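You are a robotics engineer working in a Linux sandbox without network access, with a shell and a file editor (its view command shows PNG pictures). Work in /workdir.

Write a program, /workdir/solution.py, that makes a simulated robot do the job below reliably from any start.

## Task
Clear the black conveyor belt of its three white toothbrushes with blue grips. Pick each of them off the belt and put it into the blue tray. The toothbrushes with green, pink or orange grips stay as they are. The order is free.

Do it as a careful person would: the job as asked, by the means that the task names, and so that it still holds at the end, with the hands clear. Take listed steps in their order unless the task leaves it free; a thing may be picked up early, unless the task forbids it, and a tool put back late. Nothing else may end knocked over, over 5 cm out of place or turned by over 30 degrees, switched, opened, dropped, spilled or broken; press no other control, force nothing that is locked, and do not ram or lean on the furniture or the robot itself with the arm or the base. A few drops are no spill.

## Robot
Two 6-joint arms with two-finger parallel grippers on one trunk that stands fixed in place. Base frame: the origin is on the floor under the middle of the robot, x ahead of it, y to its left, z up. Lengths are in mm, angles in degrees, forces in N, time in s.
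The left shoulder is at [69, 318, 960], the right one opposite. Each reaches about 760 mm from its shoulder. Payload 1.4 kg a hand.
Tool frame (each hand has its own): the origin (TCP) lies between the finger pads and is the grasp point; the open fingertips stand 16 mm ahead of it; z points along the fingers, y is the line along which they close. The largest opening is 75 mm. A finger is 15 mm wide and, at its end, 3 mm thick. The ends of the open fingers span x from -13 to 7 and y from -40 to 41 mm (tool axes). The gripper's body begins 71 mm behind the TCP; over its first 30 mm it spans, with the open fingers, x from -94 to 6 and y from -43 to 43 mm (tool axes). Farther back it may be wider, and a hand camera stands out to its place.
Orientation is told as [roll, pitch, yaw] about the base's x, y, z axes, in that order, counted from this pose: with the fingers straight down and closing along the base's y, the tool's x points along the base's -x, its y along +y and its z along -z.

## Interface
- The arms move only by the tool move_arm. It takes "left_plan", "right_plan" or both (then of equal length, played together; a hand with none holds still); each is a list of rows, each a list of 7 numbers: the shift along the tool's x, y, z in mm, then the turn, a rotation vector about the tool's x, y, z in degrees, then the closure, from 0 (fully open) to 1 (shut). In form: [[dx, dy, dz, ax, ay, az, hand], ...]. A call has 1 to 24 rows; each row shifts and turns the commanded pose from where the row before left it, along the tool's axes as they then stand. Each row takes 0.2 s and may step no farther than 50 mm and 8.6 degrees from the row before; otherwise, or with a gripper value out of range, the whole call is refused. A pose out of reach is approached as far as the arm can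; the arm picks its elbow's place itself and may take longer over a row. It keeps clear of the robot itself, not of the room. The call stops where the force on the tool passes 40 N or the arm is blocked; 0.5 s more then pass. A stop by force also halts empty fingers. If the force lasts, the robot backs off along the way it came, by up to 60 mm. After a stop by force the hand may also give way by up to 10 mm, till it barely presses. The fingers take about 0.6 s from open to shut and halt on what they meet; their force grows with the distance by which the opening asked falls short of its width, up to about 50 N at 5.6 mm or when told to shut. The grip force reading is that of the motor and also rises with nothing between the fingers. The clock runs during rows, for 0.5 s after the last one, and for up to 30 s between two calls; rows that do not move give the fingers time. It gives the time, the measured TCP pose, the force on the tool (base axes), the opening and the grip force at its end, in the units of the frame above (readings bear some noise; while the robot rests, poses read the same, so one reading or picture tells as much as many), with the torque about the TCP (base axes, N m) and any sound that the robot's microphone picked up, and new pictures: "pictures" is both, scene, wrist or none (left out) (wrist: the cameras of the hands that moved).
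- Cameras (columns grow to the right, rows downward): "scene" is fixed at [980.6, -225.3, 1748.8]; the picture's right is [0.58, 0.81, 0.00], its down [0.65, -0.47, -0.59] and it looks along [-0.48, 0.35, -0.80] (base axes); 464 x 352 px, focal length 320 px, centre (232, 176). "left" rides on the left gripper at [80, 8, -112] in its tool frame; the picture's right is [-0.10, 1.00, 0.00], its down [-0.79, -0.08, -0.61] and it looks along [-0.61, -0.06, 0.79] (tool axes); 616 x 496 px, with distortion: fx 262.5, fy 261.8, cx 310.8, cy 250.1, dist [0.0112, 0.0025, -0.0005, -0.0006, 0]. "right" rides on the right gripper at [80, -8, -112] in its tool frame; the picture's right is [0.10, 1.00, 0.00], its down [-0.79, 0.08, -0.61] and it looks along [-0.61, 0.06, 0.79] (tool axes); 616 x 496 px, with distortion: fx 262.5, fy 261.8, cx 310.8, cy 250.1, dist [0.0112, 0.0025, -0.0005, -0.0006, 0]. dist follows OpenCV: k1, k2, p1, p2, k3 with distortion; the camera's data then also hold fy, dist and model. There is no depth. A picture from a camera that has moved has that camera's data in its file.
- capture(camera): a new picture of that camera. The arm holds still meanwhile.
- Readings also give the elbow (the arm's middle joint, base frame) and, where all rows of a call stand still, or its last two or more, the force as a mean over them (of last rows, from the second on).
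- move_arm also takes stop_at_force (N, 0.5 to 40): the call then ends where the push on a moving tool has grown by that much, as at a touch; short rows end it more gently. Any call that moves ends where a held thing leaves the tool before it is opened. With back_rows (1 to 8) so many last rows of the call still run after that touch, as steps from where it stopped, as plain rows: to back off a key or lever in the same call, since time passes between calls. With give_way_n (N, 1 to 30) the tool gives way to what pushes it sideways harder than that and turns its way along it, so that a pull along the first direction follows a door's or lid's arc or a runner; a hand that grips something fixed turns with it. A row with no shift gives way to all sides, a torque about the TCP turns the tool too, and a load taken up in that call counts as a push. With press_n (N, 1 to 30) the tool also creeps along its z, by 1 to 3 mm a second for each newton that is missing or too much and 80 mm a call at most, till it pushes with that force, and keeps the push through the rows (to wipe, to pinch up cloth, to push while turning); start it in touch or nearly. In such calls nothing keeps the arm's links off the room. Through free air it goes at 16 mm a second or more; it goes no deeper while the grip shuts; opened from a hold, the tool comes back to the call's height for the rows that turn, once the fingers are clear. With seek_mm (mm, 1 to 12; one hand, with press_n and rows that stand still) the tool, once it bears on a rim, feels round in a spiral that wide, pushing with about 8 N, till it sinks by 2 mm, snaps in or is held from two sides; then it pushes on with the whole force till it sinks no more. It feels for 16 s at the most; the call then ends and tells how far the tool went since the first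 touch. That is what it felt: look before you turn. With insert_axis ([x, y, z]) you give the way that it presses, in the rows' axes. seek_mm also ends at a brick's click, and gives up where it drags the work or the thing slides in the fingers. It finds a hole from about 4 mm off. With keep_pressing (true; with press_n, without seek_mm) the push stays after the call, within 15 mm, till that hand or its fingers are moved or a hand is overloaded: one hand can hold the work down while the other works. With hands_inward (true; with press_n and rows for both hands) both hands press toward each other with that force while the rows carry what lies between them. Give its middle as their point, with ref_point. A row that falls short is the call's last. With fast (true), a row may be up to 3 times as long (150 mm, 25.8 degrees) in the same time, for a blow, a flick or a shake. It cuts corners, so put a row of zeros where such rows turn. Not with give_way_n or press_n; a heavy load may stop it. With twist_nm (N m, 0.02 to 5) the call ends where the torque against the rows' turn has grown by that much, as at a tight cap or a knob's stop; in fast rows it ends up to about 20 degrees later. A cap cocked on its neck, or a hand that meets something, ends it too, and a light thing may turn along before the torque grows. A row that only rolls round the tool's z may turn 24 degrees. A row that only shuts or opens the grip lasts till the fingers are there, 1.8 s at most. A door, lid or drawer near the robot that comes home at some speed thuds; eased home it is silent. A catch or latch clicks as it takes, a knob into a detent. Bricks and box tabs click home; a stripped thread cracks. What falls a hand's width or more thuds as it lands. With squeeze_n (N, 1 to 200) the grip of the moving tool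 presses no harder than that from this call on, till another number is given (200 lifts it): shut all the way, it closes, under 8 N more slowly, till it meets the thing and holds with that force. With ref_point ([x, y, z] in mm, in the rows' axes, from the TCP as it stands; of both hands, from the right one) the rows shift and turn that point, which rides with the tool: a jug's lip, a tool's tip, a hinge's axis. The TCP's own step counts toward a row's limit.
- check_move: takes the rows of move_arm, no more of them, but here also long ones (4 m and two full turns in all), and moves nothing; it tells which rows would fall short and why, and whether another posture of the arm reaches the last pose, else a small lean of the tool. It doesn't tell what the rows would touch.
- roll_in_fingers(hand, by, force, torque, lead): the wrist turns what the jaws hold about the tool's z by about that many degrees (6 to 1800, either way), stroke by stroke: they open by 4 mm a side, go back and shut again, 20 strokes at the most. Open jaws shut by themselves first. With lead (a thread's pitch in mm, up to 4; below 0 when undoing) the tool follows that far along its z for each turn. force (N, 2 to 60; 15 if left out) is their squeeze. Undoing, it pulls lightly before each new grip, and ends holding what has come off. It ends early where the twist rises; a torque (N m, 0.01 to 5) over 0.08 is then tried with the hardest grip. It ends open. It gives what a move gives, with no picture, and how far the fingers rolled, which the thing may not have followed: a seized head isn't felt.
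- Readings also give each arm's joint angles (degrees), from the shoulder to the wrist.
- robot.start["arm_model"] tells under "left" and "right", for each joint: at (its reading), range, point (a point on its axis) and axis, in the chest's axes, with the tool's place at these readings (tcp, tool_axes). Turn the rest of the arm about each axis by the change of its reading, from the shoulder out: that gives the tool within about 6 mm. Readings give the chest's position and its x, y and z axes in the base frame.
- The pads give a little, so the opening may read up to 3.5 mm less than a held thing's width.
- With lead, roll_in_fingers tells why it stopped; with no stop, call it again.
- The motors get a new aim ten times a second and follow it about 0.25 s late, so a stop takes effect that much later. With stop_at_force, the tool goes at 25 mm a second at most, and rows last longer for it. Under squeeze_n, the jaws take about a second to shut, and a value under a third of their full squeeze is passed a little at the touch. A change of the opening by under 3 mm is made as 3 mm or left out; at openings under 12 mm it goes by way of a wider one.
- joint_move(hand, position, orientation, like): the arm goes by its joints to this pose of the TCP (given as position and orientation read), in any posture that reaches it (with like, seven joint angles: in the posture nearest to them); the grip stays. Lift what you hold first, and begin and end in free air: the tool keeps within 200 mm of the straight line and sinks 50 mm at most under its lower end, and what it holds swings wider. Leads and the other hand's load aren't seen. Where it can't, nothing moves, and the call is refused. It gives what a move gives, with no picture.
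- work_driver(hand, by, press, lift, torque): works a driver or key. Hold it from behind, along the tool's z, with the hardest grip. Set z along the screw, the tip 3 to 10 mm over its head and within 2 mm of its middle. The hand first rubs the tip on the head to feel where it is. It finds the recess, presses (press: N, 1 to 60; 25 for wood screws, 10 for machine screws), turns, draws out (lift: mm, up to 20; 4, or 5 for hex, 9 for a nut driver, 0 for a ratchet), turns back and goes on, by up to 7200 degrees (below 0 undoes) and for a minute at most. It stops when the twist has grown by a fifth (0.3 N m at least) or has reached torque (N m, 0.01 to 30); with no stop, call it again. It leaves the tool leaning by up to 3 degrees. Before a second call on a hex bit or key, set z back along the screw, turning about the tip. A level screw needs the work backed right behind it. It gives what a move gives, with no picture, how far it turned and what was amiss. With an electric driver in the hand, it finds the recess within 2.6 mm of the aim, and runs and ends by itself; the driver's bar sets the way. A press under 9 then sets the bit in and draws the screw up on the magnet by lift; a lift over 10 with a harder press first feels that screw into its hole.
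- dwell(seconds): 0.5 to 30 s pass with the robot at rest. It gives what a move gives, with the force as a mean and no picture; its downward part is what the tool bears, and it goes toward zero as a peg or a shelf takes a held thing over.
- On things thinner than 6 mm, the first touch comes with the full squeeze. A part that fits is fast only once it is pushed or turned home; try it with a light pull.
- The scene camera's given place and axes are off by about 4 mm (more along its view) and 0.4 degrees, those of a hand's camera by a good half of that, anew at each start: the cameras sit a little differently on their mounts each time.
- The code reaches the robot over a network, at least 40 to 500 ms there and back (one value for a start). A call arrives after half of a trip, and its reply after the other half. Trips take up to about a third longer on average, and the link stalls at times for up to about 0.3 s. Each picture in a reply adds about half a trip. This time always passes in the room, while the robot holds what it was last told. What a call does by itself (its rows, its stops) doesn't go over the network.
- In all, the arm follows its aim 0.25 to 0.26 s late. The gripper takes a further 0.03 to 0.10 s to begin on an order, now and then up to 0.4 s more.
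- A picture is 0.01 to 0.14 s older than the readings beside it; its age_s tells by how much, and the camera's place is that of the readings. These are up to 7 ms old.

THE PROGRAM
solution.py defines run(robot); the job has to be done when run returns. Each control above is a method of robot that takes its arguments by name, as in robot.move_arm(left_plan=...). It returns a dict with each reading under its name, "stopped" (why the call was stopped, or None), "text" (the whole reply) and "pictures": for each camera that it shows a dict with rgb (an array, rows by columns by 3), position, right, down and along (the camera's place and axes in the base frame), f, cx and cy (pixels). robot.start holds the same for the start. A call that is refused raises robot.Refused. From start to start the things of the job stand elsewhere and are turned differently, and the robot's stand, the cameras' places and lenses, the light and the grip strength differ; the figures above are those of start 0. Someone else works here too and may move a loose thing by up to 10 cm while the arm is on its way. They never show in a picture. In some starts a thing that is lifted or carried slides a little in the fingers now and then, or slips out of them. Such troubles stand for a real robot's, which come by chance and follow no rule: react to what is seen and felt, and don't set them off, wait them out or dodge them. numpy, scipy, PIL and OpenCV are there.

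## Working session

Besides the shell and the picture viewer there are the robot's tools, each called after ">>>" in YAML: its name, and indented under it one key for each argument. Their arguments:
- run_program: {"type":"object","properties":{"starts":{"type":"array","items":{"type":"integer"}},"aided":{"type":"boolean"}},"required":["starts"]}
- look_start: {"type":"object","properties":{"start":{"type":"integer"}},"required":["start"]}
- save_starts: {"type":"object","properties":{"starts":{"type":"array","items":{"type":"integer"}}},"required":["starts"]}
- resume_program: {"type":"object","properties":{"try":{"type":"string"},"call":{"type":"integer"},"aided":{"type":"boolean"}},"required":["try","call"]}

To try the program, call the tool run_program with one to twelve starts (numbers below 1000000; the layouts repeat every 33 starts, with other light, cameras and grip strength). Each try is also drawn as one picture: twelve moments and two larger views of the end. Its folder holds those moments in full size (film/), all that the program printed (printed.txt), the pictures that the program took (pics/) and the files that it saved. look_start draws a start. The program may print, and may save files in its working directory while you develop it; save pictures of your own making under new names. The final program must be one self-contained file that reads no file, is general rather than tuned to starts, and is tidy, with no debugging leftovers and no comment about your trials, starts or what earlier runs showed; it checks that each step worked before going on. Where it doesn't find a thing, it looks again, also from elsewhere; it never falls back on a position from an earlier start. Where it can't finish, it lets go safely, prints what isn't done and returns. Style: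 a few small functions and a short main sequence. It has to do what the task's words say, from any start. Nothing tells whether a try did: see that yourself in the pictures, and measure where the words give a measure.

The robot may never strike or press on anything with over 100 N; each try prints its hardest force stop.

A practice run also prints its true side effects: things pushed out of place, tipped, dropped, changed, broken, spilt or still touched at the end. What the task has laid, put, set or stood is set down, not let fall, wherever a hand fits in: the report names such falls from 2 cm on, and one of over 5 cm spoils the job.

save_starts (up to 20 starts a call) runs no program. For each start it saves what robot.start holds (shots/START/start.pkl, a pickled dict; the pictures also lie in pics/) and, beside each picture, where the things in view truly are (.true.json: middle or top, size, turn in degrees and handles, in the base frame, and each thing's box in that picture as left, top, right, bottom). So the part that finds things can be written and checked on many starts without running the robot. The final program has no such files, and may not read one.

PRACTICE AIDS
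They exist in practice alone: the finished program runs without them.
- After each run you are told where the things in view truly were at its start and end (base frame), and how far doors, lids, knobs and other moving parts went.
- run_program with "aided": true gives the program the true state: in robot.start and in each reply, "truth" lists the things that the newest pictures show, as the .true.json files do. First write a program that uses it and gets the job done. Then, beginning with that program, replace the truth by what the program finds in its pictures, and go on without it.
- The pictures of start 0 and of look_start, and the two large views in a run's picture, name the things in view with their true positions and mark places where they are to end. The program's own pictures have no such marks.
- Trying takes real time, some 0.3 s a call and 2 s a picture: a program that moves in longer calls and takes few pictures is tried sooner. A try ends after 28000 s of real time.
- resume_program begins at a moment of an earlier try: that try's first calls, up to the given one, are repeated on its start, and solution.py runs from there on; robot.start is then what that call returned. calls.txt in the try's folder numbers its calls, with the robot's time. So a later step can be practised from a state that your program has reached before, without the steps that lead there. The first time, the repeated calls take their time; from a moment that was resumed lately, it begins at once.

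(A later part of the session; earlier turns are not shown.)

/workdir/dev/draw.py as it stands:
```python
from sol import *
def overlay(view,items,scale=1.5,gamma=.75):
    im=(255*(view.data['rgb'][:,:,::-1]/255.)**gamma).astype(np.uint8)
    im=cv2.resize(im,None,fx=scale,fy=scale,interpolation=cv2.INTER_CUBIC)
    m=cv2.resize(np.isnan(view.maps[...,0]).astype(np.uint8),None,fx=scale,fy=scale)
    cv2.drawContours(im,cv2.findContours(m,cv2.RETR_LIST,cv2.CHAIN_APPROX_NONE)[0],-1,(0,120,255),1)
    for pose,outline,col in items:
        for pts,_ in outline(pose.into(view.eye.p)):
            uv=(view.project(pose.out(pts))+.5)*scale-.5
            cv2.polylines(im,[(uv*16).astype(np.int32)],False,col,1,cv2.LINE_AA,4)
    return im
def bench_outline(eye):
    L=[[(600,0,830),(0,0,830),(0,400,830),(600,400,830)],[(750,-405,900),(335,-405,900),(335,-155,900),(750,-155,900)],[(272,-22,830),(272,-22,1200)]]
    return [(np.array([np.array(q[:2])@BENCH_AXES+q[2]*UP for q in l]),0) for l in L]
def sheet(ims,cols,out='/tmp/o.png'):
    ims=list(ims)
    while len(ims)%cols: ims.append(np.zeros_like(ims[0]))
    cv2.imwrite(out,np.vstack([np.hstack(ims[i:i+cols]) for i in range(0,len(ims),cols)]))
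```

```bash
cd /workdir && cat runs/012_start6/trace.txt; echo; cat runs/012_start0/trace.txt
```

```text
[6] bend [-0.2  0.5 -0.7]
[13] bend [ 0.7  0.5 -3. ]
[14] #s tray 0.72 (515,23,830 h147 p0 r-0)
[14] #3 tray 1.00 (509,22,821 h146 p1 r0)
[16] #4 brushes (378,637,901 h50 p0 r2) (483,612,902 h38 p0 r-0) (551,557,902 h41 p0 r-3) [0.98, 0.96, 0.93, 0.2, 0.29, 0.48, 0.35, 0.24]
[16] choose left (378,637,901 h50 p0 r2) grip(-24,0,17 t20 r0)
[19] #5 track 0.96 [ 3.8  4.  -1.8] (377,643,899 h50 p1 r1)
[21] #6 track 0.95 [ 0.6 -0.7 -0.8] (378,643,898 h50 p2 r0)
[29] lower 0/-2/20.1 -1/-0/13.9 -0/0/10.8 -0/0/6.0 -0/0/4.2 -0/0/4.0 -0/0/3.8 -0/0/4.2 rot [ 0.1 -0.8 -0.1] Fz 4.8
[30] width 11.8
[35] #7 held 0.80 grip(-22,-0,21 t21 r3)
[35] #7 tray 1.00 (505,24,824 h147 p0 r0)
[35] lay 0.1 (0,-51,4 h180 p-0 r-0) roll 0
[37] #8 held 0.83 grip(-22,-1,21 t21 r5)
[37] #8 ttray 1.00 [0.4 0.  1.5] (504,24,826 h146 p1 r1)
[39] #9 held 0.81 grip(-22,-2,21 t21 r9)
[39] #9 ttray 0.94 [1.4 0.4 0.4] (503,25,826 h146 p0 r1)
[44] lower -1/-1/22.9 1/-0/18.3 0/-1/13.4 -0/-0/7.3 -0/-1/2.5 rot [ 0.6 -0.3  0.1] Fz 1.9
[50] #10 tray 1.00 (503,22,825 h146 p0 r1)
[50] #10 brushes (532,64,829 h-34 p2 r-1) [0.85, 0.17, 0.32, 0.17, 0.35, 0.09, 0.14, 0.13]
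[52] #11 brushes (482,614,902 h38 p0 r-1) (551,560,902 h41 p0 r-4) [0.96, 0.94, 0.52, 0.3, 0.52, 0.35, 0.35, 0.62]
[52] choose left (482,614,902 h38 p0 r-1) grip(-25,0,17 t25 r0)
[55] #12 track 0.96 [ 5.6 -0.1 -3.7] (487,617,898 h38 p1 r-1)
[57] #13 track 0.95 [ 0.7 -0.1  0.1] (488,618,899 h38 p2 r-1)
[63] lower -3/-2/10.3 0/-1/10.1 -0/-1/5.7 0/-1/4.5 0/-1/4.3 0/-1/4.7 rot [ 0.2 -0.2 -0.2] Fz -1.2
[64] width 11.8
[69] #14 held 0.85 grip(-24,-1,22 t25 r6)
[69] #14 tray 1.00 (504,24,824 h147 p0 r1)
[69] lay 0.1 (0,-8,4 h180 p-0 r-0) roll 0
[71] #15 held 0.84 grip(-25,-2,22 t26 r9)
[71] #15 ttray 1.00 [0.2 0.6 2.2] (504,24,827 h146 p1 r1)
[73] #16 held 0.82 grip(-25,-2,22 t25 r8)
[73] #16 ttray 0.91 [-0.7  0.6  0.3] (504,23,827 h146 p0 r0)
[79] lower 1/-1/24.2 0/-0/18.1 1/0/14.2 -0/-1/9.0 -0/-0/3.8 2/-1/0.8 rot [-0.1 -1.   0.1] Fz 2.5
[85] #17 tray 1.00 (503,22,825 h146 p0 r0)
[85] #17 brushes (532,63,830 h-34 p2 r-1) (511,26,829 h-34 p2 r1) [0.85, 0.91, 0.3, 0.2, 0.15, 0.24, 0.21, 0.22]
[87] #18 brushes (550,560,902 h41 p0 r-4) [0.94, 0.23, 0.57, 0.32, 0.35, 0.15, 0.36, 0.22]
[87] choose left (550,560,902 h41 p0 r-4) grip(-26,0,17 t30 r0)
[90] #19 track 0.94 [ 6.7 -7.1 -2.8] (560,559,900 h41 p1 r-2)
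[92] #20 track 0.94 [ 0.8  0.1 -1.5] (561,559,898 h41 p2 r-2)
[100] lower 0/2/19.3 0/1/16.0 -1/1/9.8 2/0/9.1 1/-0/5.3 1/-0/5.3 1/-0/4.6 1/-0/5.1 rot [-0.1 -1.   0.1] Fz 2.0
[101] width 11.8
[106] #21 held 0.71 grip(-26,-1,22 t31 r6)
[106] #21 tray 1.00 (504,24,824 h146 p0 r0)
[106] lay 0.1 (0,26,4 h180 p-0 r-0) roll 0
[108] #22 held 0.79 grip(-26,-1,22 t31 r8)
[108] #22 ttray 1.00 [-0.7  5.2  2.3] (502,19,827 h146 p0 r1)
[110] #23 held 0.83 grip(-26,5,22 t32 r-12)
[110] #23 ttray 0.98 [ 0.3 -0.3  0.1] (502,20,827 h146 p0 r1)
[116] lower 1/3/22.4 1/1/17.6 0/0/13.5 1/0/8.2 1/-1/3.5 2/-1/0.5 rot [ 0.1 -0.9 -0.2] Fz 3.2
[122] #24 tray 0.99 (505,24,825 h147 p0 r0)
[122] #24 brushes (534,66,830 h-34 p2 r-0) (513,29,829 h-34 p2 r-2) [0.82, 0.53, 0.91, 0.18, 0.31, 0.22, 0.24, 0.17]
[124] #25 brushes [0.24, 0.35, 0.29, 0.18, 0.34, 0.22]
[125] >> 2 of 3 brushes lie in the tray

[6] bend [-2.4 -2.3  2.2]
[13] bend [1.8 1.2 1.7]
[14] #s tray 1.00 (702,-65,830 h153 p0 r-0)
[14] #3 tray 0.99 (712,-76,826 h152 p0 r1)
[16] #4 brushes (512,533,902 h-150 p1 r1) (545,486,905 h44 p0 r-4) (432,624,905 h59 p0 r1) [0.89, 0.95, 0.96, 0.18, 0.4, 0.19, 0.18, 0.32]
[16] choose left (432,624,905 h59 p0 r1) grip(-24,0,17 t20 r0)
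[19] #5 track 0.96 [ 3.7  4.2 -1.9] (430,630,903 h59 p1 r1)
[21] >> the brush is no longer where it lay
[24] #7 brushes (512,533,902 h-150 p1 r1) (518,635,908 h52 p-0 r0) (546,486,906 h44 p0 r-4) [0.89, 0.96, 0.95, 0.13, 0.19, 0.14, 0.67, 0.23]
[24] choose left (546,486,906 h44 p0 r-4) grip(-25,0,17 t25 r0)
[27] #8 track 0.94 [ 2.3 -0.2 -4.2] (548,487,902 h45 p1 r-1)
[29] #9 track 0.95 [ 1.3  0.  -0.5] (548,488,901 h45 p1 r-1)
[37] lower -0/2/15.6 0/1/12.2 1/-0/8.8 1/-0/4.2 1/-1/2.1 1/-0/1.8 1/-0/1.5 1/-1/1.5 rot [-0.2 -0.6 -0.1] Fz 1.6
[38] width 11.8
[40] STOP stopped in row 3 (left hand): the held thing left the tool; the commanded pose is now the measured one
[40] >> the left hand was stopped: stopped in row 3 (left hand): the held thing left the tool; the commanded pose is now the measured one
[43] #10 brushes (511,535,902 h-150 p1 r1) (517,637,908 h53 p0 r-1) (538,481,905 h46 p-0 r-4) [0.9, 0.96, 0.93, 0.39, 0.3, 0.14, 0.11, 0.32]
[43] choose left (538,481,905 h46 p-0 r-4) grip(-25,0,17 t25 r0)
[46] #11 track 0.95 [ 1.  -2.3 -3.6] (541,480,902 h47 p0 r-1)
[48] #12 track 0.92 [ 1.   0.2 -0.4] (541,481,901 h47 p1 r-1)
[54] lower -0/1/11.1 -0/0/6.9 -0/1/2.7 1/0/1.5 1/0/1.2 0/0/1.7 rot [-0.   0.4 -0.2] Fz -2.7
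[55] width 11.8
[60] #13 held 0.74 grip(-25,-1,19 t25 r8)
[60] #13 tray 0.87 (710,-71,828 h153 p-0 r1)
[60] lay 7.7 (255,-29,2 h-113 p1 r1) roll 0
[62] #14 held 0.75 grip(-24,-1,19 t25 r10)
[64] #15 held 0.75 grip(-25,-2,19 t25 r11)
[69] lower 0/-0/23.8 -0/0/17.8 0/0/12.6 0/-1/8.7 -0/-0/2.9 rot [-0.6  0.2 -0.2] Fz 0.5
[75] #16 brushes (497,66,831 h35 p1 r-9) [0.11, 0.92, 0.15, 0.11, 0.12, 0.32, 0.22, 0.2]
[75] choose right (497,66,831 h35 p1 r-9) grip(-72,0,17 t35 r0)
[78] #17 brushes (505,57,829 h35 p1 r-1) [0.95, 0.39, 0.23, 0.27]
[78] choose right (505,57,829 h35 p1 r-1) grip(-72,0,17 t35 r0)
[81] #18 track 0.91 [ 3.7  1.8 -2.3] (508,61,827 h35 p2 r0)
[83] #19 track 0.88 [ 1.4  0.8 -0.4] (508,62,827 h35 p2 r1)
[90] lower -2/0/19.5 -2/0/13.6 0/1/10.1 0/1/5.0 0/1/4.6 1/1/4.4 1/1/4.8 rot [-0.1  0.1  0.3] Fz 3.9
[91] width 12.0
[94] STOP stopped in row 6 (right hand): the held thing left the tool; the commanded pose is now the measured one
[94] >> the right hand was stopped: stopped in row 6 (right hand): the held thing left the tool; the commanded pose is now the measured one
[97] #20 brushes [0.48, 0.42, 0.35, 0.22, 0.17]
[100] #21 brushes (512,534,902 h-150 p1 r1) (518,635,909 h52 p-0 r-0) [0.9, 0.96, 0.08, 0.11, 0.35, 0.35, 0.38, 0.37]
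[100] choose left (518,635,909 h52 p-0 r-0) grip(-41,0,17 t30 r0)
[103] #22 track 0.92 [ 7.8  4.4 -4.1] (519,644,904 h53 p1 r0)
[105] #23 track 0.91 [ 1.6  0.1 -1. ] (520,645,903 h53 p1 r0)
[112] lower 2/-1/22.0 1/-1/14.3 0/-0/6.2 0/-1/2.1 1/-0/1.9 1/-0/1.6 0/-0/1.9 rot [-0.1 -0.1 -0.3] Fz -0.2
[113] width 12.5
[118] #24 held 0.80 grip(-42,-0,19 t30 r5)
[118] #24 tray 0.85 (710,-71,828 h153 p-0 r1)
[118] lay 7.8 (255,-29,1 h-113 p1 r1) roll 0
[120] #25 held 0.74 grip(-40,1,19 t30 r-0)
[122] #26 held 0.73 grip(-40,1,19 t30 r0)
[128] lower 3/0/22.8 1/0/18.2 1/1/13.1 1/-0/8.5 1/-1/3.9 1/-1/1.2 rot [-0.6  0.  -0.2] Fz 4.3
[134] #27 brushes (502,68,831 h37 p0 r-10) [0.16, 0.92, 0.11, 0.1, 0.13, 0.14, 0.09, 0.2]
[134] choose right (502,68,831 h37 p0 r-10) grip(-72,0,17 t35 r0)
[137] #28 brushes (509,59,829 h37 p1 r-1) [0.95, 0.31, 0.37, 0.17, 0.22, 0.17, 0.25]
[137] choose right (509,59,829 h37 p1 r-1) grip(-72,0,17 t35 r0)
[140] #29 track 0.92 [ 4.6  0.5 -2.8] (513,62,826 h37 p2 r1)
[142] #30 track 0.88 [ 0.9  0.2 -0.1] (513,62,826 h37 p2 r0)
[150] lower 1/2/24.2 1/2/20.5 1/1/14.7 -0/-0/9.0 1/-0/5.2 1/-0/4.7 1/-0/4.5 1/-0/5.0 rot [ 0.3 -0.6  0.4] Fz 5.1
[151] width 12.0
[155] #31 held 0.66 grip(-72,3,21 t36 r-5)
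[155] #31 tray 1.00 (717,-81,826 h152 p-1 r1)
[155] lay 2.4 (-0,-8,4 h180 p-0 r-0) roll 30
[157] #32 held 0.59 grip(-75,2,22 t36 r-2)
[157] #32 ttray 0.97 [ 3.5 -5.9  2.5] (717,-74,828 h154 p-1 r-1)
[159] #33 held 0.53 grip(-76,0,22 t36 r3)
[159] #33 ttray 1.00 [-0.5  1.  -0.6] (717,-75,828 h154 p-0 r-1)
[165] lower 1/-0/22.6 0/0/20.5 0/1/14.8 0/0/9.1 -0/-0/3.3 0/1/1.1 rot [ 0.5 -0.1 -0.1] Fz 2.1
[171] #34 tray 1.00 (716,-82,827 h152 p-1 r1)
[171] #34 brushes [0.48, 0.22, 0.29, 0.21, 0.32, 0.26, 0.25, 0.24]
[174] #35 brushes (512,533,902 h-150 p1 r1) [0.9, 0.19, 0.18, 0.31, 0.38, 0.39, 0.38, 0.0]
[174] choose left (512,533,902 h-150 p1 r1) grip(-0,0,17 t-25 r0)
[177] #36 track 0.90 [-0.4 -1.6  0.1] (512,535,902 h-150 p1 r0)
[179] #37 track 0.89 [-0.3 -0.8 -0.5] (512,535,901 h-150 p1 r1)
[186] lower 4/2/24.3 1/1/12.2 1/1/5.7 1/1/2.5 1/1/2.1 0/1/2.0 0/1/2.4 rot [-0.  -0.6 -0.3] Fz -2.0
[187] width 11.0
[192] #38 held 0.62 grip(0,-2,19 t-26 r1)
[192] #38 tray 0.83 (710,-72,828 h153 p-0 r1)
[192] lay 8.5 (186,-7,1 h-73 p1 r-0) roll -20
[194] #39 held 0.74 grip(0,-2,19 t-26 r2)
[196] #40 held 0.74 grip(-0,-2,19 t-26 r2)
[205] lower -3/0/25.3 -2/1/21.1 -1/1/16.1 -1/1/11.2 -0/2/8.5 -0/3/4.9 0/6/4.7 0/9/4.3 1/9/4.8 rot [ 3.4 -0.   0. ] Fz 2.6
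[211] #41 brushes (563,14,831 h80 p-0 r-10) [0.71, 0.34, 0.12, 0.2, 0.65, 0.1, 0.17, 0.0]
[211] choose right (563,14,831 h80 p-0 r-10) grip(-67,0,16 t40 r0)
[214] #42 brushes (571,4,829 h80 p1 r-9) (722,-66,829 h-29 p1 r-12) [0.93, 0.78, 0.25, 0.38, 0.14, 0.22, 0.16, 0.43]
[214] choose right (571,4,829 h80 p1 r-9) grip(-67,0,16 t40 r0)
[217] #43 track 0.91 [ 1.8  6.8 -6.7] (565,7,821 h81 p2 r-1)
[219] #44 track 0.88 [ 7.6  0.1 -1.1] (567,14,820 h81 p2 r-1)
[226] lower -3/-1/20.0 0/-2/17.6 1/-2/13.2 0/-2/9.9 0/-1/9.6 1/-1/9.0 1/-1/9.5 rot [-0.7 -0.9  0. ] Fz 2.8
[227] width 12.5
[231] #45 held 0.74 grip(-75,4,25 t42 r-7)
[231] #45 tray 1.00 (716,-79,826 h152 p-1 r1)
[231] lay 2.0 (-0,-8,4 h180 p-0 r0) roll 30
[233] #46 held 0.58 grip(-77,3,25 t41 r-6)
[233] #46 ttray 0.99 [ 1.4 -6.6  2.7] (718,-73,828 h154 p-1 r-1)
[235] #47 held 0.57 grip(-77,1,25 t41 r-2)
[235] #47 ttray 1.00 [-0.6  1.8  0.1] (718,-74,828 h154 p-1 r-1)
[245] lower -0/1/24.7 -0/1/20.2 0/-0/15.0 0/2/13.8 1/4/12.3 1/5/10.1 1/6/8.8 1/6/7.4 2/7/6.7 2/6/2.5 rot [ 4.2 -1.2 -0.1] Fz 3.3
[251] #48 tray 1.00 (716,-81,826 h152 p-1 r1)
[251] #48 brushes [0.39, 0.65, 0.26, 0.29, 0.3, 0.38, 0.29, 0.19]
[254] #49 brushes [0.0, 0.4, 0.24, 0.4, 0.29, 0.21, 0.19, 0.25]
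[255] >> 0 of 3 brushes lie in the tray
```

View /workdir/runs/012_start0/film.png

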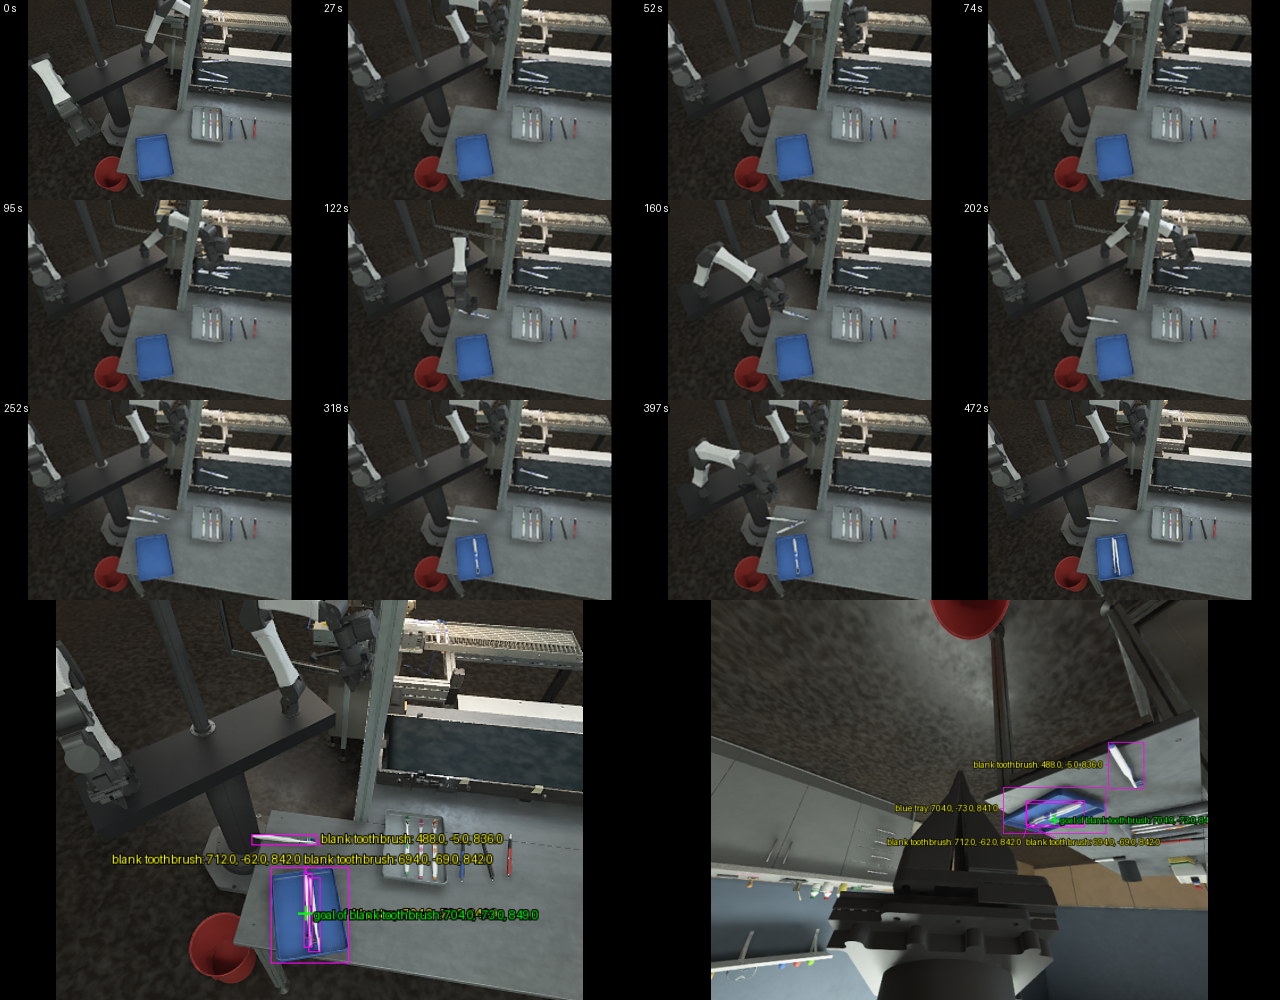

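```bash
cd /workdir && python dev/logs.py 012_start0 -1.3 2 20 34 42 48 && cp /tmp/o.png /tmp/o1.png; python dev/logs.py 012_start6 -1.3 2 23 24; cat runs/012_start25/trace.txt
```

```text
[6] bend [-1.1  3.7 -0.5]
[13] bend [-4.1  1.8  3.2]
[14] #s tray 1.00 (664,-44,830 h54 p-0 r1)
[14] #3 tray 1.00 (663,-62,828 h54 p0 r2)
[16] #4 brushes (544,495,901 h-125 p1 r3) (487,579,905 h30 p-0 r3) (628,469,901 h67 p0 r-3) [0.89, 0.97, 0.82, 0.24, 0.18, 0.47, 0.0, 0.34]
[16] choose left (487,579,905 h30 p-0 r3) grip(-25,0,17 t25 r0)
[19] #5 track 0.96 [ 3.3  2.1 -2.4] (489,582,902 h30 p0 r0)
[21] #6 track 0.95 [ 0.6 -0.1 -1.4] (489,583,901 h30 p1 r1)
[27] lower 1/0/13.4 -1/-1/5.0 1/-1/4.7 1/-0/3.0 0/0/2.7 0/-0/3.0 rot [-0.1 -0.  -0.1] Fz 0.6
[28] width 11.7
[33] #7 held 0.70 grip(-24,-1,20 t25 r2)
[33] #7 tray 1.00 (666,-68,828 h55 p-0 r1)
[33] lay 5.5 (8,174,-2 h-15 p1 r-1) roll -10
[35] #8 held 0.76 grip(-26,-2,20 t25 r8)
[37] #9 held 0.78 grip(-25,-2,20 t25 r7)
[44] lower 1/0/25.6 1/0/20.4 1/0/14.2 0/2/8.4 0/0/3.8 1/-1/3.2 1/-1/3.0 rot [-0.8 -0.3 -0.4] Fz 6.4
[50] #10 brushes (539,38,831 h41 p0 r-12) [0.13, 0.13, 0.13, 0.91, 0.12, 0.2, 0.17, 0.1]
[50] choose right (539,38,831 h41 p0 r-12) grip(-42,0,17 t35 r0)
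[53] #11 brushes (539,50,837 h41 p1 r-2) [0.94, 0.2, 0.39, 0.25, 0.13]
[53] choose right (539,50,837 h41 p1 r-2) grip(-42,0,17 t35 r0)
[56] #12 track 0.92 [ 5.  -0.1 -1.3] (543,53,836 h41 p2 r-0)
[58] #13 track 0.88 [1.6 1.4 0.2] (543,55,836 h41 p2 r-0)
[67] lower 1/-2/23.9 -0/-1/18.8 1/-1/14.6 1/-0/9.1 -0/1/4.7 -0/1/2.8 -0/1/2.6 0/1/2.2 -0/1/2.7 rot [-0.2 -0.6 -0.3] Fz 4.3
[68] width 12.0
[71] STOP stopped in row 5 (right hand): the held thing left the tool; the commanded pose is now the measured one
[71] >> the right hand was stopped: stopped in row 5 (right hand): the held thing left the tool; the commanded pose is now the measured one
[74] #14 brushes (534,-13,839 h39 p1 r-58) [0.88, 0.17, 0.41, 0.14, 0.16, 0.38]
[74] choose right (534,-13,839 h39 p1 r-58) grip(-42,0,17 t35 r0)
[77] #15 track 0.78 [ 6.7  2.  -4. ] (541,-11,835 h38 p4 r-66)
[79] #16 track 0.72 [ 8.1  0.5 -0. ] (547,-6,835 h38 p5 r-73)
[87] lower 0/-3/22.4 3/-1/19.6 -0/-1/13.2 1/-1/11.3 1/-0/9.4 1/-0/8.7 1/-0/8.5 1/-0/9.1 rot [-0.3 -1.1  0.2] Fz 5.1
[88] width 9.0
[92] #17 held 0.57 grip(-48,-8,-11 t140 r21)
[92] #17 tray 1.00 (669,-58,831 h54 p-0 r-1)
[92] lay 1.0 (-0,-9,4 h0 p-0 r0) roll -20
[94] #18 held 0.61 grip(-36,-12,-8 t127 r24)
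[94] #18 ttray 0.99 [0.8 2.9 6.1] (667,-56,837 h54 p0 r-1)
[96] #19 held 0.64 grip(-36,-12,-8 t126 r25)
[96] #19 ttray 0.84 [2.  0.6 3.1] (667,-54,840 h54 p0 r-1)
[102] lower -1/2/19.6 -1/1/18.4 -1/1/10.3 -0/0/6.5 1/-1/3.7 1/-3/2.3 rot [-0.8 -0.2  0.2] Fz 0.6
[108] #20 tray 1.00 (667,-55,831 h54 p-0 r-1)
[108] #20 brushes [0.61, 0.58, 0.25, 0.18, 0.18, 0.32]
[111] #21 brushes (544,495,901 h-125 p1 r3) (627,469,902 h67 p0 r-5) [0.88, 0.79, 0.34, 0.0, 0.48, 0.16, 0.56, 0.11]
[111] choose left (544,495,901 h-125 p1 r3) grip(1,0,17 t-30 r0)
[114] #22 track 0.88 [ 4.2 -1.5 -0.6] (540,493,900 h-125 p1 r0)
[116] #23 track 0.85 [0.4 0.3 0.5] (540,492,900 h-125 p2 r0)
[124] lower -1/0/21.9 -0/0/18.9 -0/0/10.8 0/0/8.2 0/-0/1.8 0/-0/1.6 0/-0/1.2 0/0/1.5 rot [-0.1 -1.1 -0.3] Fz 0.7
[125] width 10.7
[130] #24 held 0.50 grip(1,-1,18 t-31 r4)
[130] #24 tray 1.00 (666,-68,828 h55 p-0 r1)
[130] lay 6.5 (9,174,-2 h165 p-0 r1) roll 10
[132] #25 held 0.62 grip(3,1,19 t-31 r-2)
[134] #26 held 0.62 grip(4,-0,19 t-31 r3)
[141] lower -2/2/19.9 -1/2/14.7 -1/0/9.8 -1/-1/4.9 -1/-1/4.1 -1/-1/3.8 -1/-1/4.3 rot [-0.5 -0.3 -0.4] Fz 2.8
[147] #27 brushes (537,36,829 h-143 p-0 r9) [0.14, 0.17, 0.0, 0.0, 0.29, 0.15, 0.8, 0.14]
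[147] choose right (537,36,829 h-143 p-0 r9) grip(17,0,17 t-35 r0)
[150] #28 brushes (539,52,832 h-145 p0 r3) (685,-69,838 h55 p1 r-9) [0.96, 0.88, 0.25, 0.29, 0.42, 0.23, 0.47, 0.19]
[150] choose right (539,52,832 h-145 p0 r3) grip(17,0,17 t-35 r0)
[153] #29 track 0.85 [-0.1 -0.2  3.7] (539,53,836 h-145 p0 r0)
[155] #30 track 0.85 [-1.   0.1 -0.5] (540,53,835 h-145 p-0 r-0)
[164] lower -1/-3/21.7 2/-2/22.2 1/-0/16.1 -0/1/10.0 -0/1/6.9 0/2/2.8 0/2/2.5 0/1/2.2 0/1/2.8 rot [-0.1 -0.9  0.2] Fz 3.1
[165] width 10.6
[169] #31 held 0.58 grip(16,-2,19 t-36 r2)
[169] #31 tray 1.00 (669,-58,832 h54 p-0 r-1)
[169] lay 2.3 (-0,-17,4 h180 p0 r0) roll 30
[171] #32 held 0.62 grip(16,-3,19 t-36 r6)
[171] #32 ttray 0.97 [0.2 5.3 6.7] (665,-54,838 h54 p0 r-1)
[173] #33 held 0.55 grip(18,-4,19 t-36 r7)
[173] #33 ttray 0.83 [-0.3  0.9  0.3] (664,-54,839 h54 p0 r-1)
[180] lower -1/-1/24.9 -1/0/18.4 -1/-0/15.6 0/-1/13.3 2/-3/12.6 1/-2/3.3 1/-2/1.0 rot [-1.2 -1.  -0.2] Fz 2.2
[186] #34 tray 1.00 (669,-57,832 h54 p0 r-1)
[186] #34 brushes (705,-83,837 h52 p2 r-4) (687,-75,836 h-126 p-0 r3) [0.82, 0.32, 0.88, 0.24, 0.31, 0.32, 0.18, 0.26]
[189] #35 brushes (628,469,901 h67 p0 r-3) [0.8, 0.0, 0.56, 0.12, 0.5, 0.4, 0.26, 0.23]
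[189] choose left (628,469,901 h67 p0 r-3) grip(-42,2,19 t41 r-11)
[192] #36 track 0.89 [-5.2  6.2 -0.8] (620,467,900 h69 p0 r-0)
[194] #37 track 0.86 [-2.4 -1.   0.3] (620,464,901 h68 p-0 r-0)
[198] lower -1/3/9.2 1/2/8.1 1/-1/8.0 -0/2/7.1 rot [ 0.7  0.  -0.7] Fz -2.0
[201] >> the brush did not stay in the fingers
[204] #38 brushes (634,468,903 h61 p0 r-2) [0.78, 0.0, 0.56, 0.13, 0.49, 0.22, 0.49, 0.19]
[204] choose left (634,468,903 h61 p0 r-2) grip(-42,2,19 t41 r-11)
[207] #39 track 0.90 [-5.8  2.5 -2. ] (629,464,901 h62 p0 r-0)
[209] #40 track 0.87 [-2.6 -0.5  0.8] (628,461,901 h62 p0 r0)
[214] lower -2/1/7.7 -2/2/1.8 -2/1/1.8 -2/2/1.3 -2/2/1.6 rot [ 0.7  0.  -0.5] Fz -1.5
[215] width 12.1
[220] #41 held 0.66 grip(-41,-4,21 t40 r8)
[220] #41 tray 1.00 (666,-67,828 h55 p-0 r1)
[220] lay 4.6 (7,173,-2 h-15 p0 r-1) roll -10
[222] #42 held 0.64 grip(-43,0,21 t40 r-2)
[224] #43 held 0.60 grip(-43,3,21 t40 r-10)
[230] lower -4/4/18.7 -3/1/11.3 -1/-1/10.2 -1/0/6.6 -1/-0/3.2 -1/-1/2.8 rot [-1.2  0.1 -0.4] Fz 3.1
[236] #44 brushes (543,36,832 h36 p1 r-15) [0.13, 0.13, 0.0, 0.14, 0.91, 0.18, 0.2, 0.17]
[236] choose right (543,36,832 h36 p1 r-15) grip(-56,0,17 t30 r0)
[239] #45 brushes (543,48,836 h36 p1 r-2) (691,-69,833 h-126 p-0 r7) [0.95, 0.61, 0.81, 0.26, 0.28, 0.24, 0.41, 0.23]
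[239] choose right (543,48,836 h36 p1 r-2) grip(-56,0,17 t30 r0)
[242] #46 track 0.94 [ 4.3  1.4 -1. ] (546,52,835 h37 p2 r-1)
[244] #47 track 0.90 [ 1.3  0.1 -0.1] (547,53,835 h36 p2 r0)
[253] lower 2/-2/27.0 0/-1/21.1 0/-1/16.5 -0/-0/11.1 0/-0/6.3 1/-0/4.1 1/-0/3.8 1/-0/3.3 1/-0/3.8 rot [ 0.  -0.7 -0.5] Fz 3.9
[254] width 12.7
[258] #48 held 0.74 grip(-55,0,21 t31 r5)
[258] #48 tray 1.00 (669,-57,831 h54 p-0 r-1)
[258] lay 0.5 (-0,51,4 h-0 p0 r0) roll -10
[260] #49 held 0.77 grip(-56,1,21 t31 r2)
[260] #49 ttray 0.99 [3.8 6.9 3.5] (665,-50,835 h54 p-0 r-1)
[262] #50 held 0.78 grip(-57,1,21 t31 r1)
[262] #50 ttray 0.96 [ 0.3 -0.1  0.5] (666,-50,835 h54 p-0 r-1)
[268] lower -0/-2/23.1 -0/-1/18.4 -1/-0/13.5 0/-0/11.1 2/-1/5.4 1/-0/0.6 rot [-0.4 -0.4 -0.3] Fz 1.8
[274] #51 tray 1.00 (669,-56,832 h54 p0 r-1)
[274] #51 brushes (628,-30,837 h53 p1 r-7) (705,-82,837 h52 p2 r-6) [0.97, 0.41, 0.97, 0.83, 0.35, 0.32, 0.4, 0.28]
[277] #52 brushes [0.0, 0.11, 0.29, 0.23, 0.33]
[278] >> 2 of 3 brushes lie in the tray
```

View /tmp/o1.png

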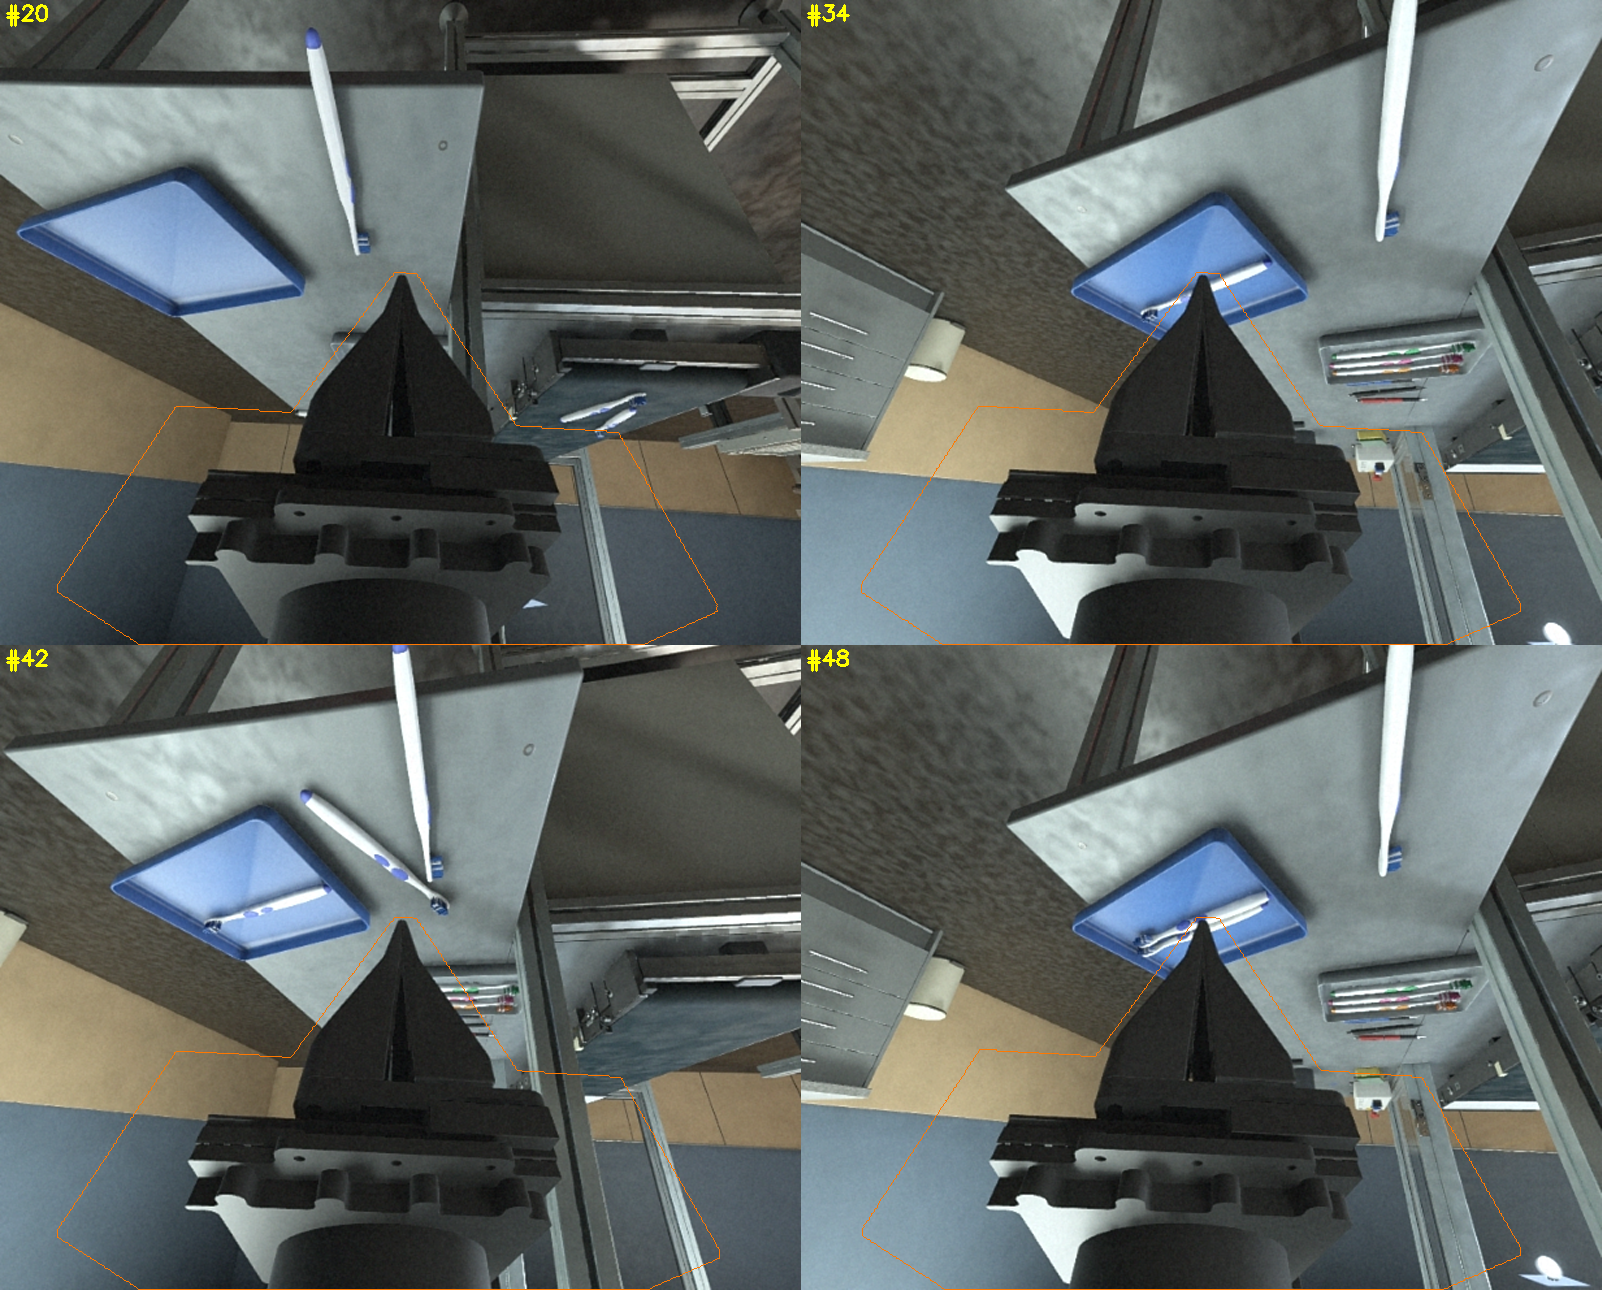

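View /tmp/o.png

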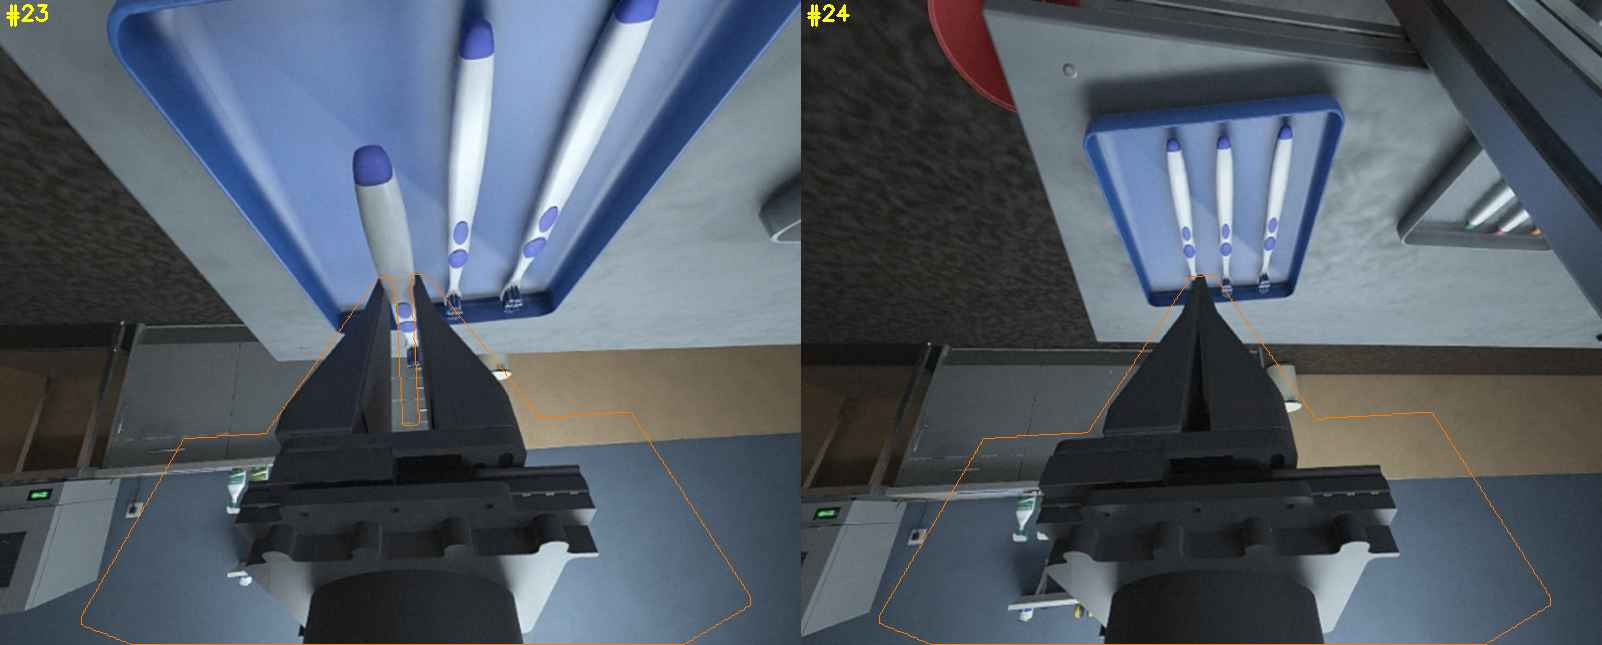

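```bash
cd /workdir && ls runs/012_start0 runs/012_start0/film; sed -n '36,43p;89,96p' runs/012_start0/calls.txt | cut -c1-260; sed -n '66,73p' runs/012_start25/calls.txt | cut -c1-260; cat dev/common.py dev/draw.py; ls dev runs
```

```text
runs/012_start0:
calls.txt
film
film.png
log.pkl
pics
printed.txt
solution.py
trace.txt

runs/012_start0/film:
00_0s.png
01_27s.png
02_52s.png
03_74s.png
04_95s.png
05_122s.png
06_160s.png
07_202s.png
08_252s.png
09_318s.png
10_397s.png
11_472s.png
36 64.6 s move_arm
37 65.6 s move_arm
38 67.2 s move_arm
39 68.5 s move_arm
40 70.3 s move_arm
41 71.7 s move_arm
42 73.5 s move_arm
43 74.5 s move_arm
89 162.6 s move_arm
90 163.6 s move_arm
91 165.2 s move_arm
92 166.4 s move_arm
93 167.6 s move_arm
94 170.1 s move_arm
95 171.5 s move_arm
96 173.2 s move_arm
66 136.7 s move_arm
67 137.9 s move_arm
68 139.7 s move_arm
69 141.1 s move_arm
70 142.4 s move_arm
71 144.9 s move_arm
72 146.5 s move_arm
73 148.3 s move_arm
import pickle, json, numpy as np, cv2
def load(s):
    d=pickle.load(open(f'/workdir/shots/{s}/start.pkl','rb'))
    t=json.load(open(f'/workdir/shots/{s}/pics/000_scene.true.json'))['things']
    return d,t
def project(p,P):
    q=np.asarray(P,float)-np.asarray(p['position'])
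    z=q@np.asarray(p['along']); x=q@np.asarray(p['right'])/z; y=q@np.asarray(p['down'])/z
    if 'dist' in p:
        k1,k2,p1,p2,k3=p['dist']; r2=x*x+y*y; g=1+k1*r2+k2*r2*r2+k3*r2**3
        x,y=x*g+2*p1*x*y+p2*(r2+2*x*x), y*g+p1*(r2+2*y*y)+2*p2*x*y
    u=p['cx']+p['f']*x; v=p['cy']+p.get('fy',p['f'])*y
    u=np.where(z>1,u,-1e4); v=np.where(z>1,v,-1e4)
    return np.stack([u,v],-1)
def ortho(p,z,x0,x1,y0,y1,res):
    xs=np.arange(x1,x0,-res); ys=np.arange(y1,y0,-res)
    X,Y=np.meshgrid(xs,ys,indexing='ij')
    uv=project(p,np.stack([X,Y,np.full_like(X,z)],-1)).astype(np.float32)
    return cv2.remap(p['rgb'],uv[...,0],uv[...,1],cv2.INTER_CUBIC)
from sol import *
def overlay(view,items,scale=1.5,gamma=.75):
    im=(255*(view.data['rgb'][:,:,::-1]/255.)**gamma).astype(np.uint8)
    im=cv2.resize(im,None,fx=scale,fy=scale,interpolation=cv2.INTER_CUBIC)
    m=cv2.resize(np.isnan(view.maps[...,0]).astype(np.uint8),None,fx=scale,fy=scale)
    cv2.drawContours(im,cv2.findContours(m,cv2.RETR_LIST,cv2.CHAIN_APPROX_NONE)[0],-1,(0,120,255),1)
    for pose,outline,col in items:
        for pts,_ in outline(pose.into(view.eye.p)):
            uv=(view.project(pose.out(pts))+.5)*scale-.5
            cv2.polylines(im,[(uv*16).astype(np.int32)],False,col,1,cv2.LINE_AA,4)
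    return im
def bench_outline(eye):
    L=[[(600,0,830),(0,0,830),(0,400,830),(600,400,830)],[(750,-405,900),(335,-405,900),(335,-155,900),(750,-155,900)],[(272,-22,830),(272,-22,1200)]]
    return [(np.array([np.array(q[:2])@BENCH_AXES+q[2]*UP for q in l]),0) for l in L]
def sheet(ims,cols,out='/tmp/o.png'):
    ims=list(ims)
    while len(ims)%cols: ims.append(np.zeros_like(ims[0]))
    cv2.imwrite(out,np.vstack([np.hstack(ims[i:i+cols]) for i in range(0,len(ims),cols)]))
dev:
build.sh
common.py
draw.py
kin.py
logs.py
mk.sh
sheet.py
snap.pkl
sol.py
stand.pkl
survey.py
t_belt.py
t_bench.py
t_bench2.py
t_hand.py
t_list.py
t_manh.py
t_ortho.py
t_pivot.py
t_plan.py
t_re.py
t_scene.py
t_tray.py
x_log.py
x_probe.py
x_survey.py

runs:
002_start1
004_start0
005_start0
005_start1
005_start31
006_start1
006_start24
006_start9
007_start1
008_start21
009_start21
010_start0
010_start13
010_start18
010_start19
010_start25
010_start28
010_start29
010_start30
010_start31
010_start4
010_start5
010_start8
011_start6
012_start0
012_start25
012_start6
```

```bash
cd /workdir && python dev/logs.py 012_start25 1.3 2 14 15 16 17
```

```text
(no output)
```

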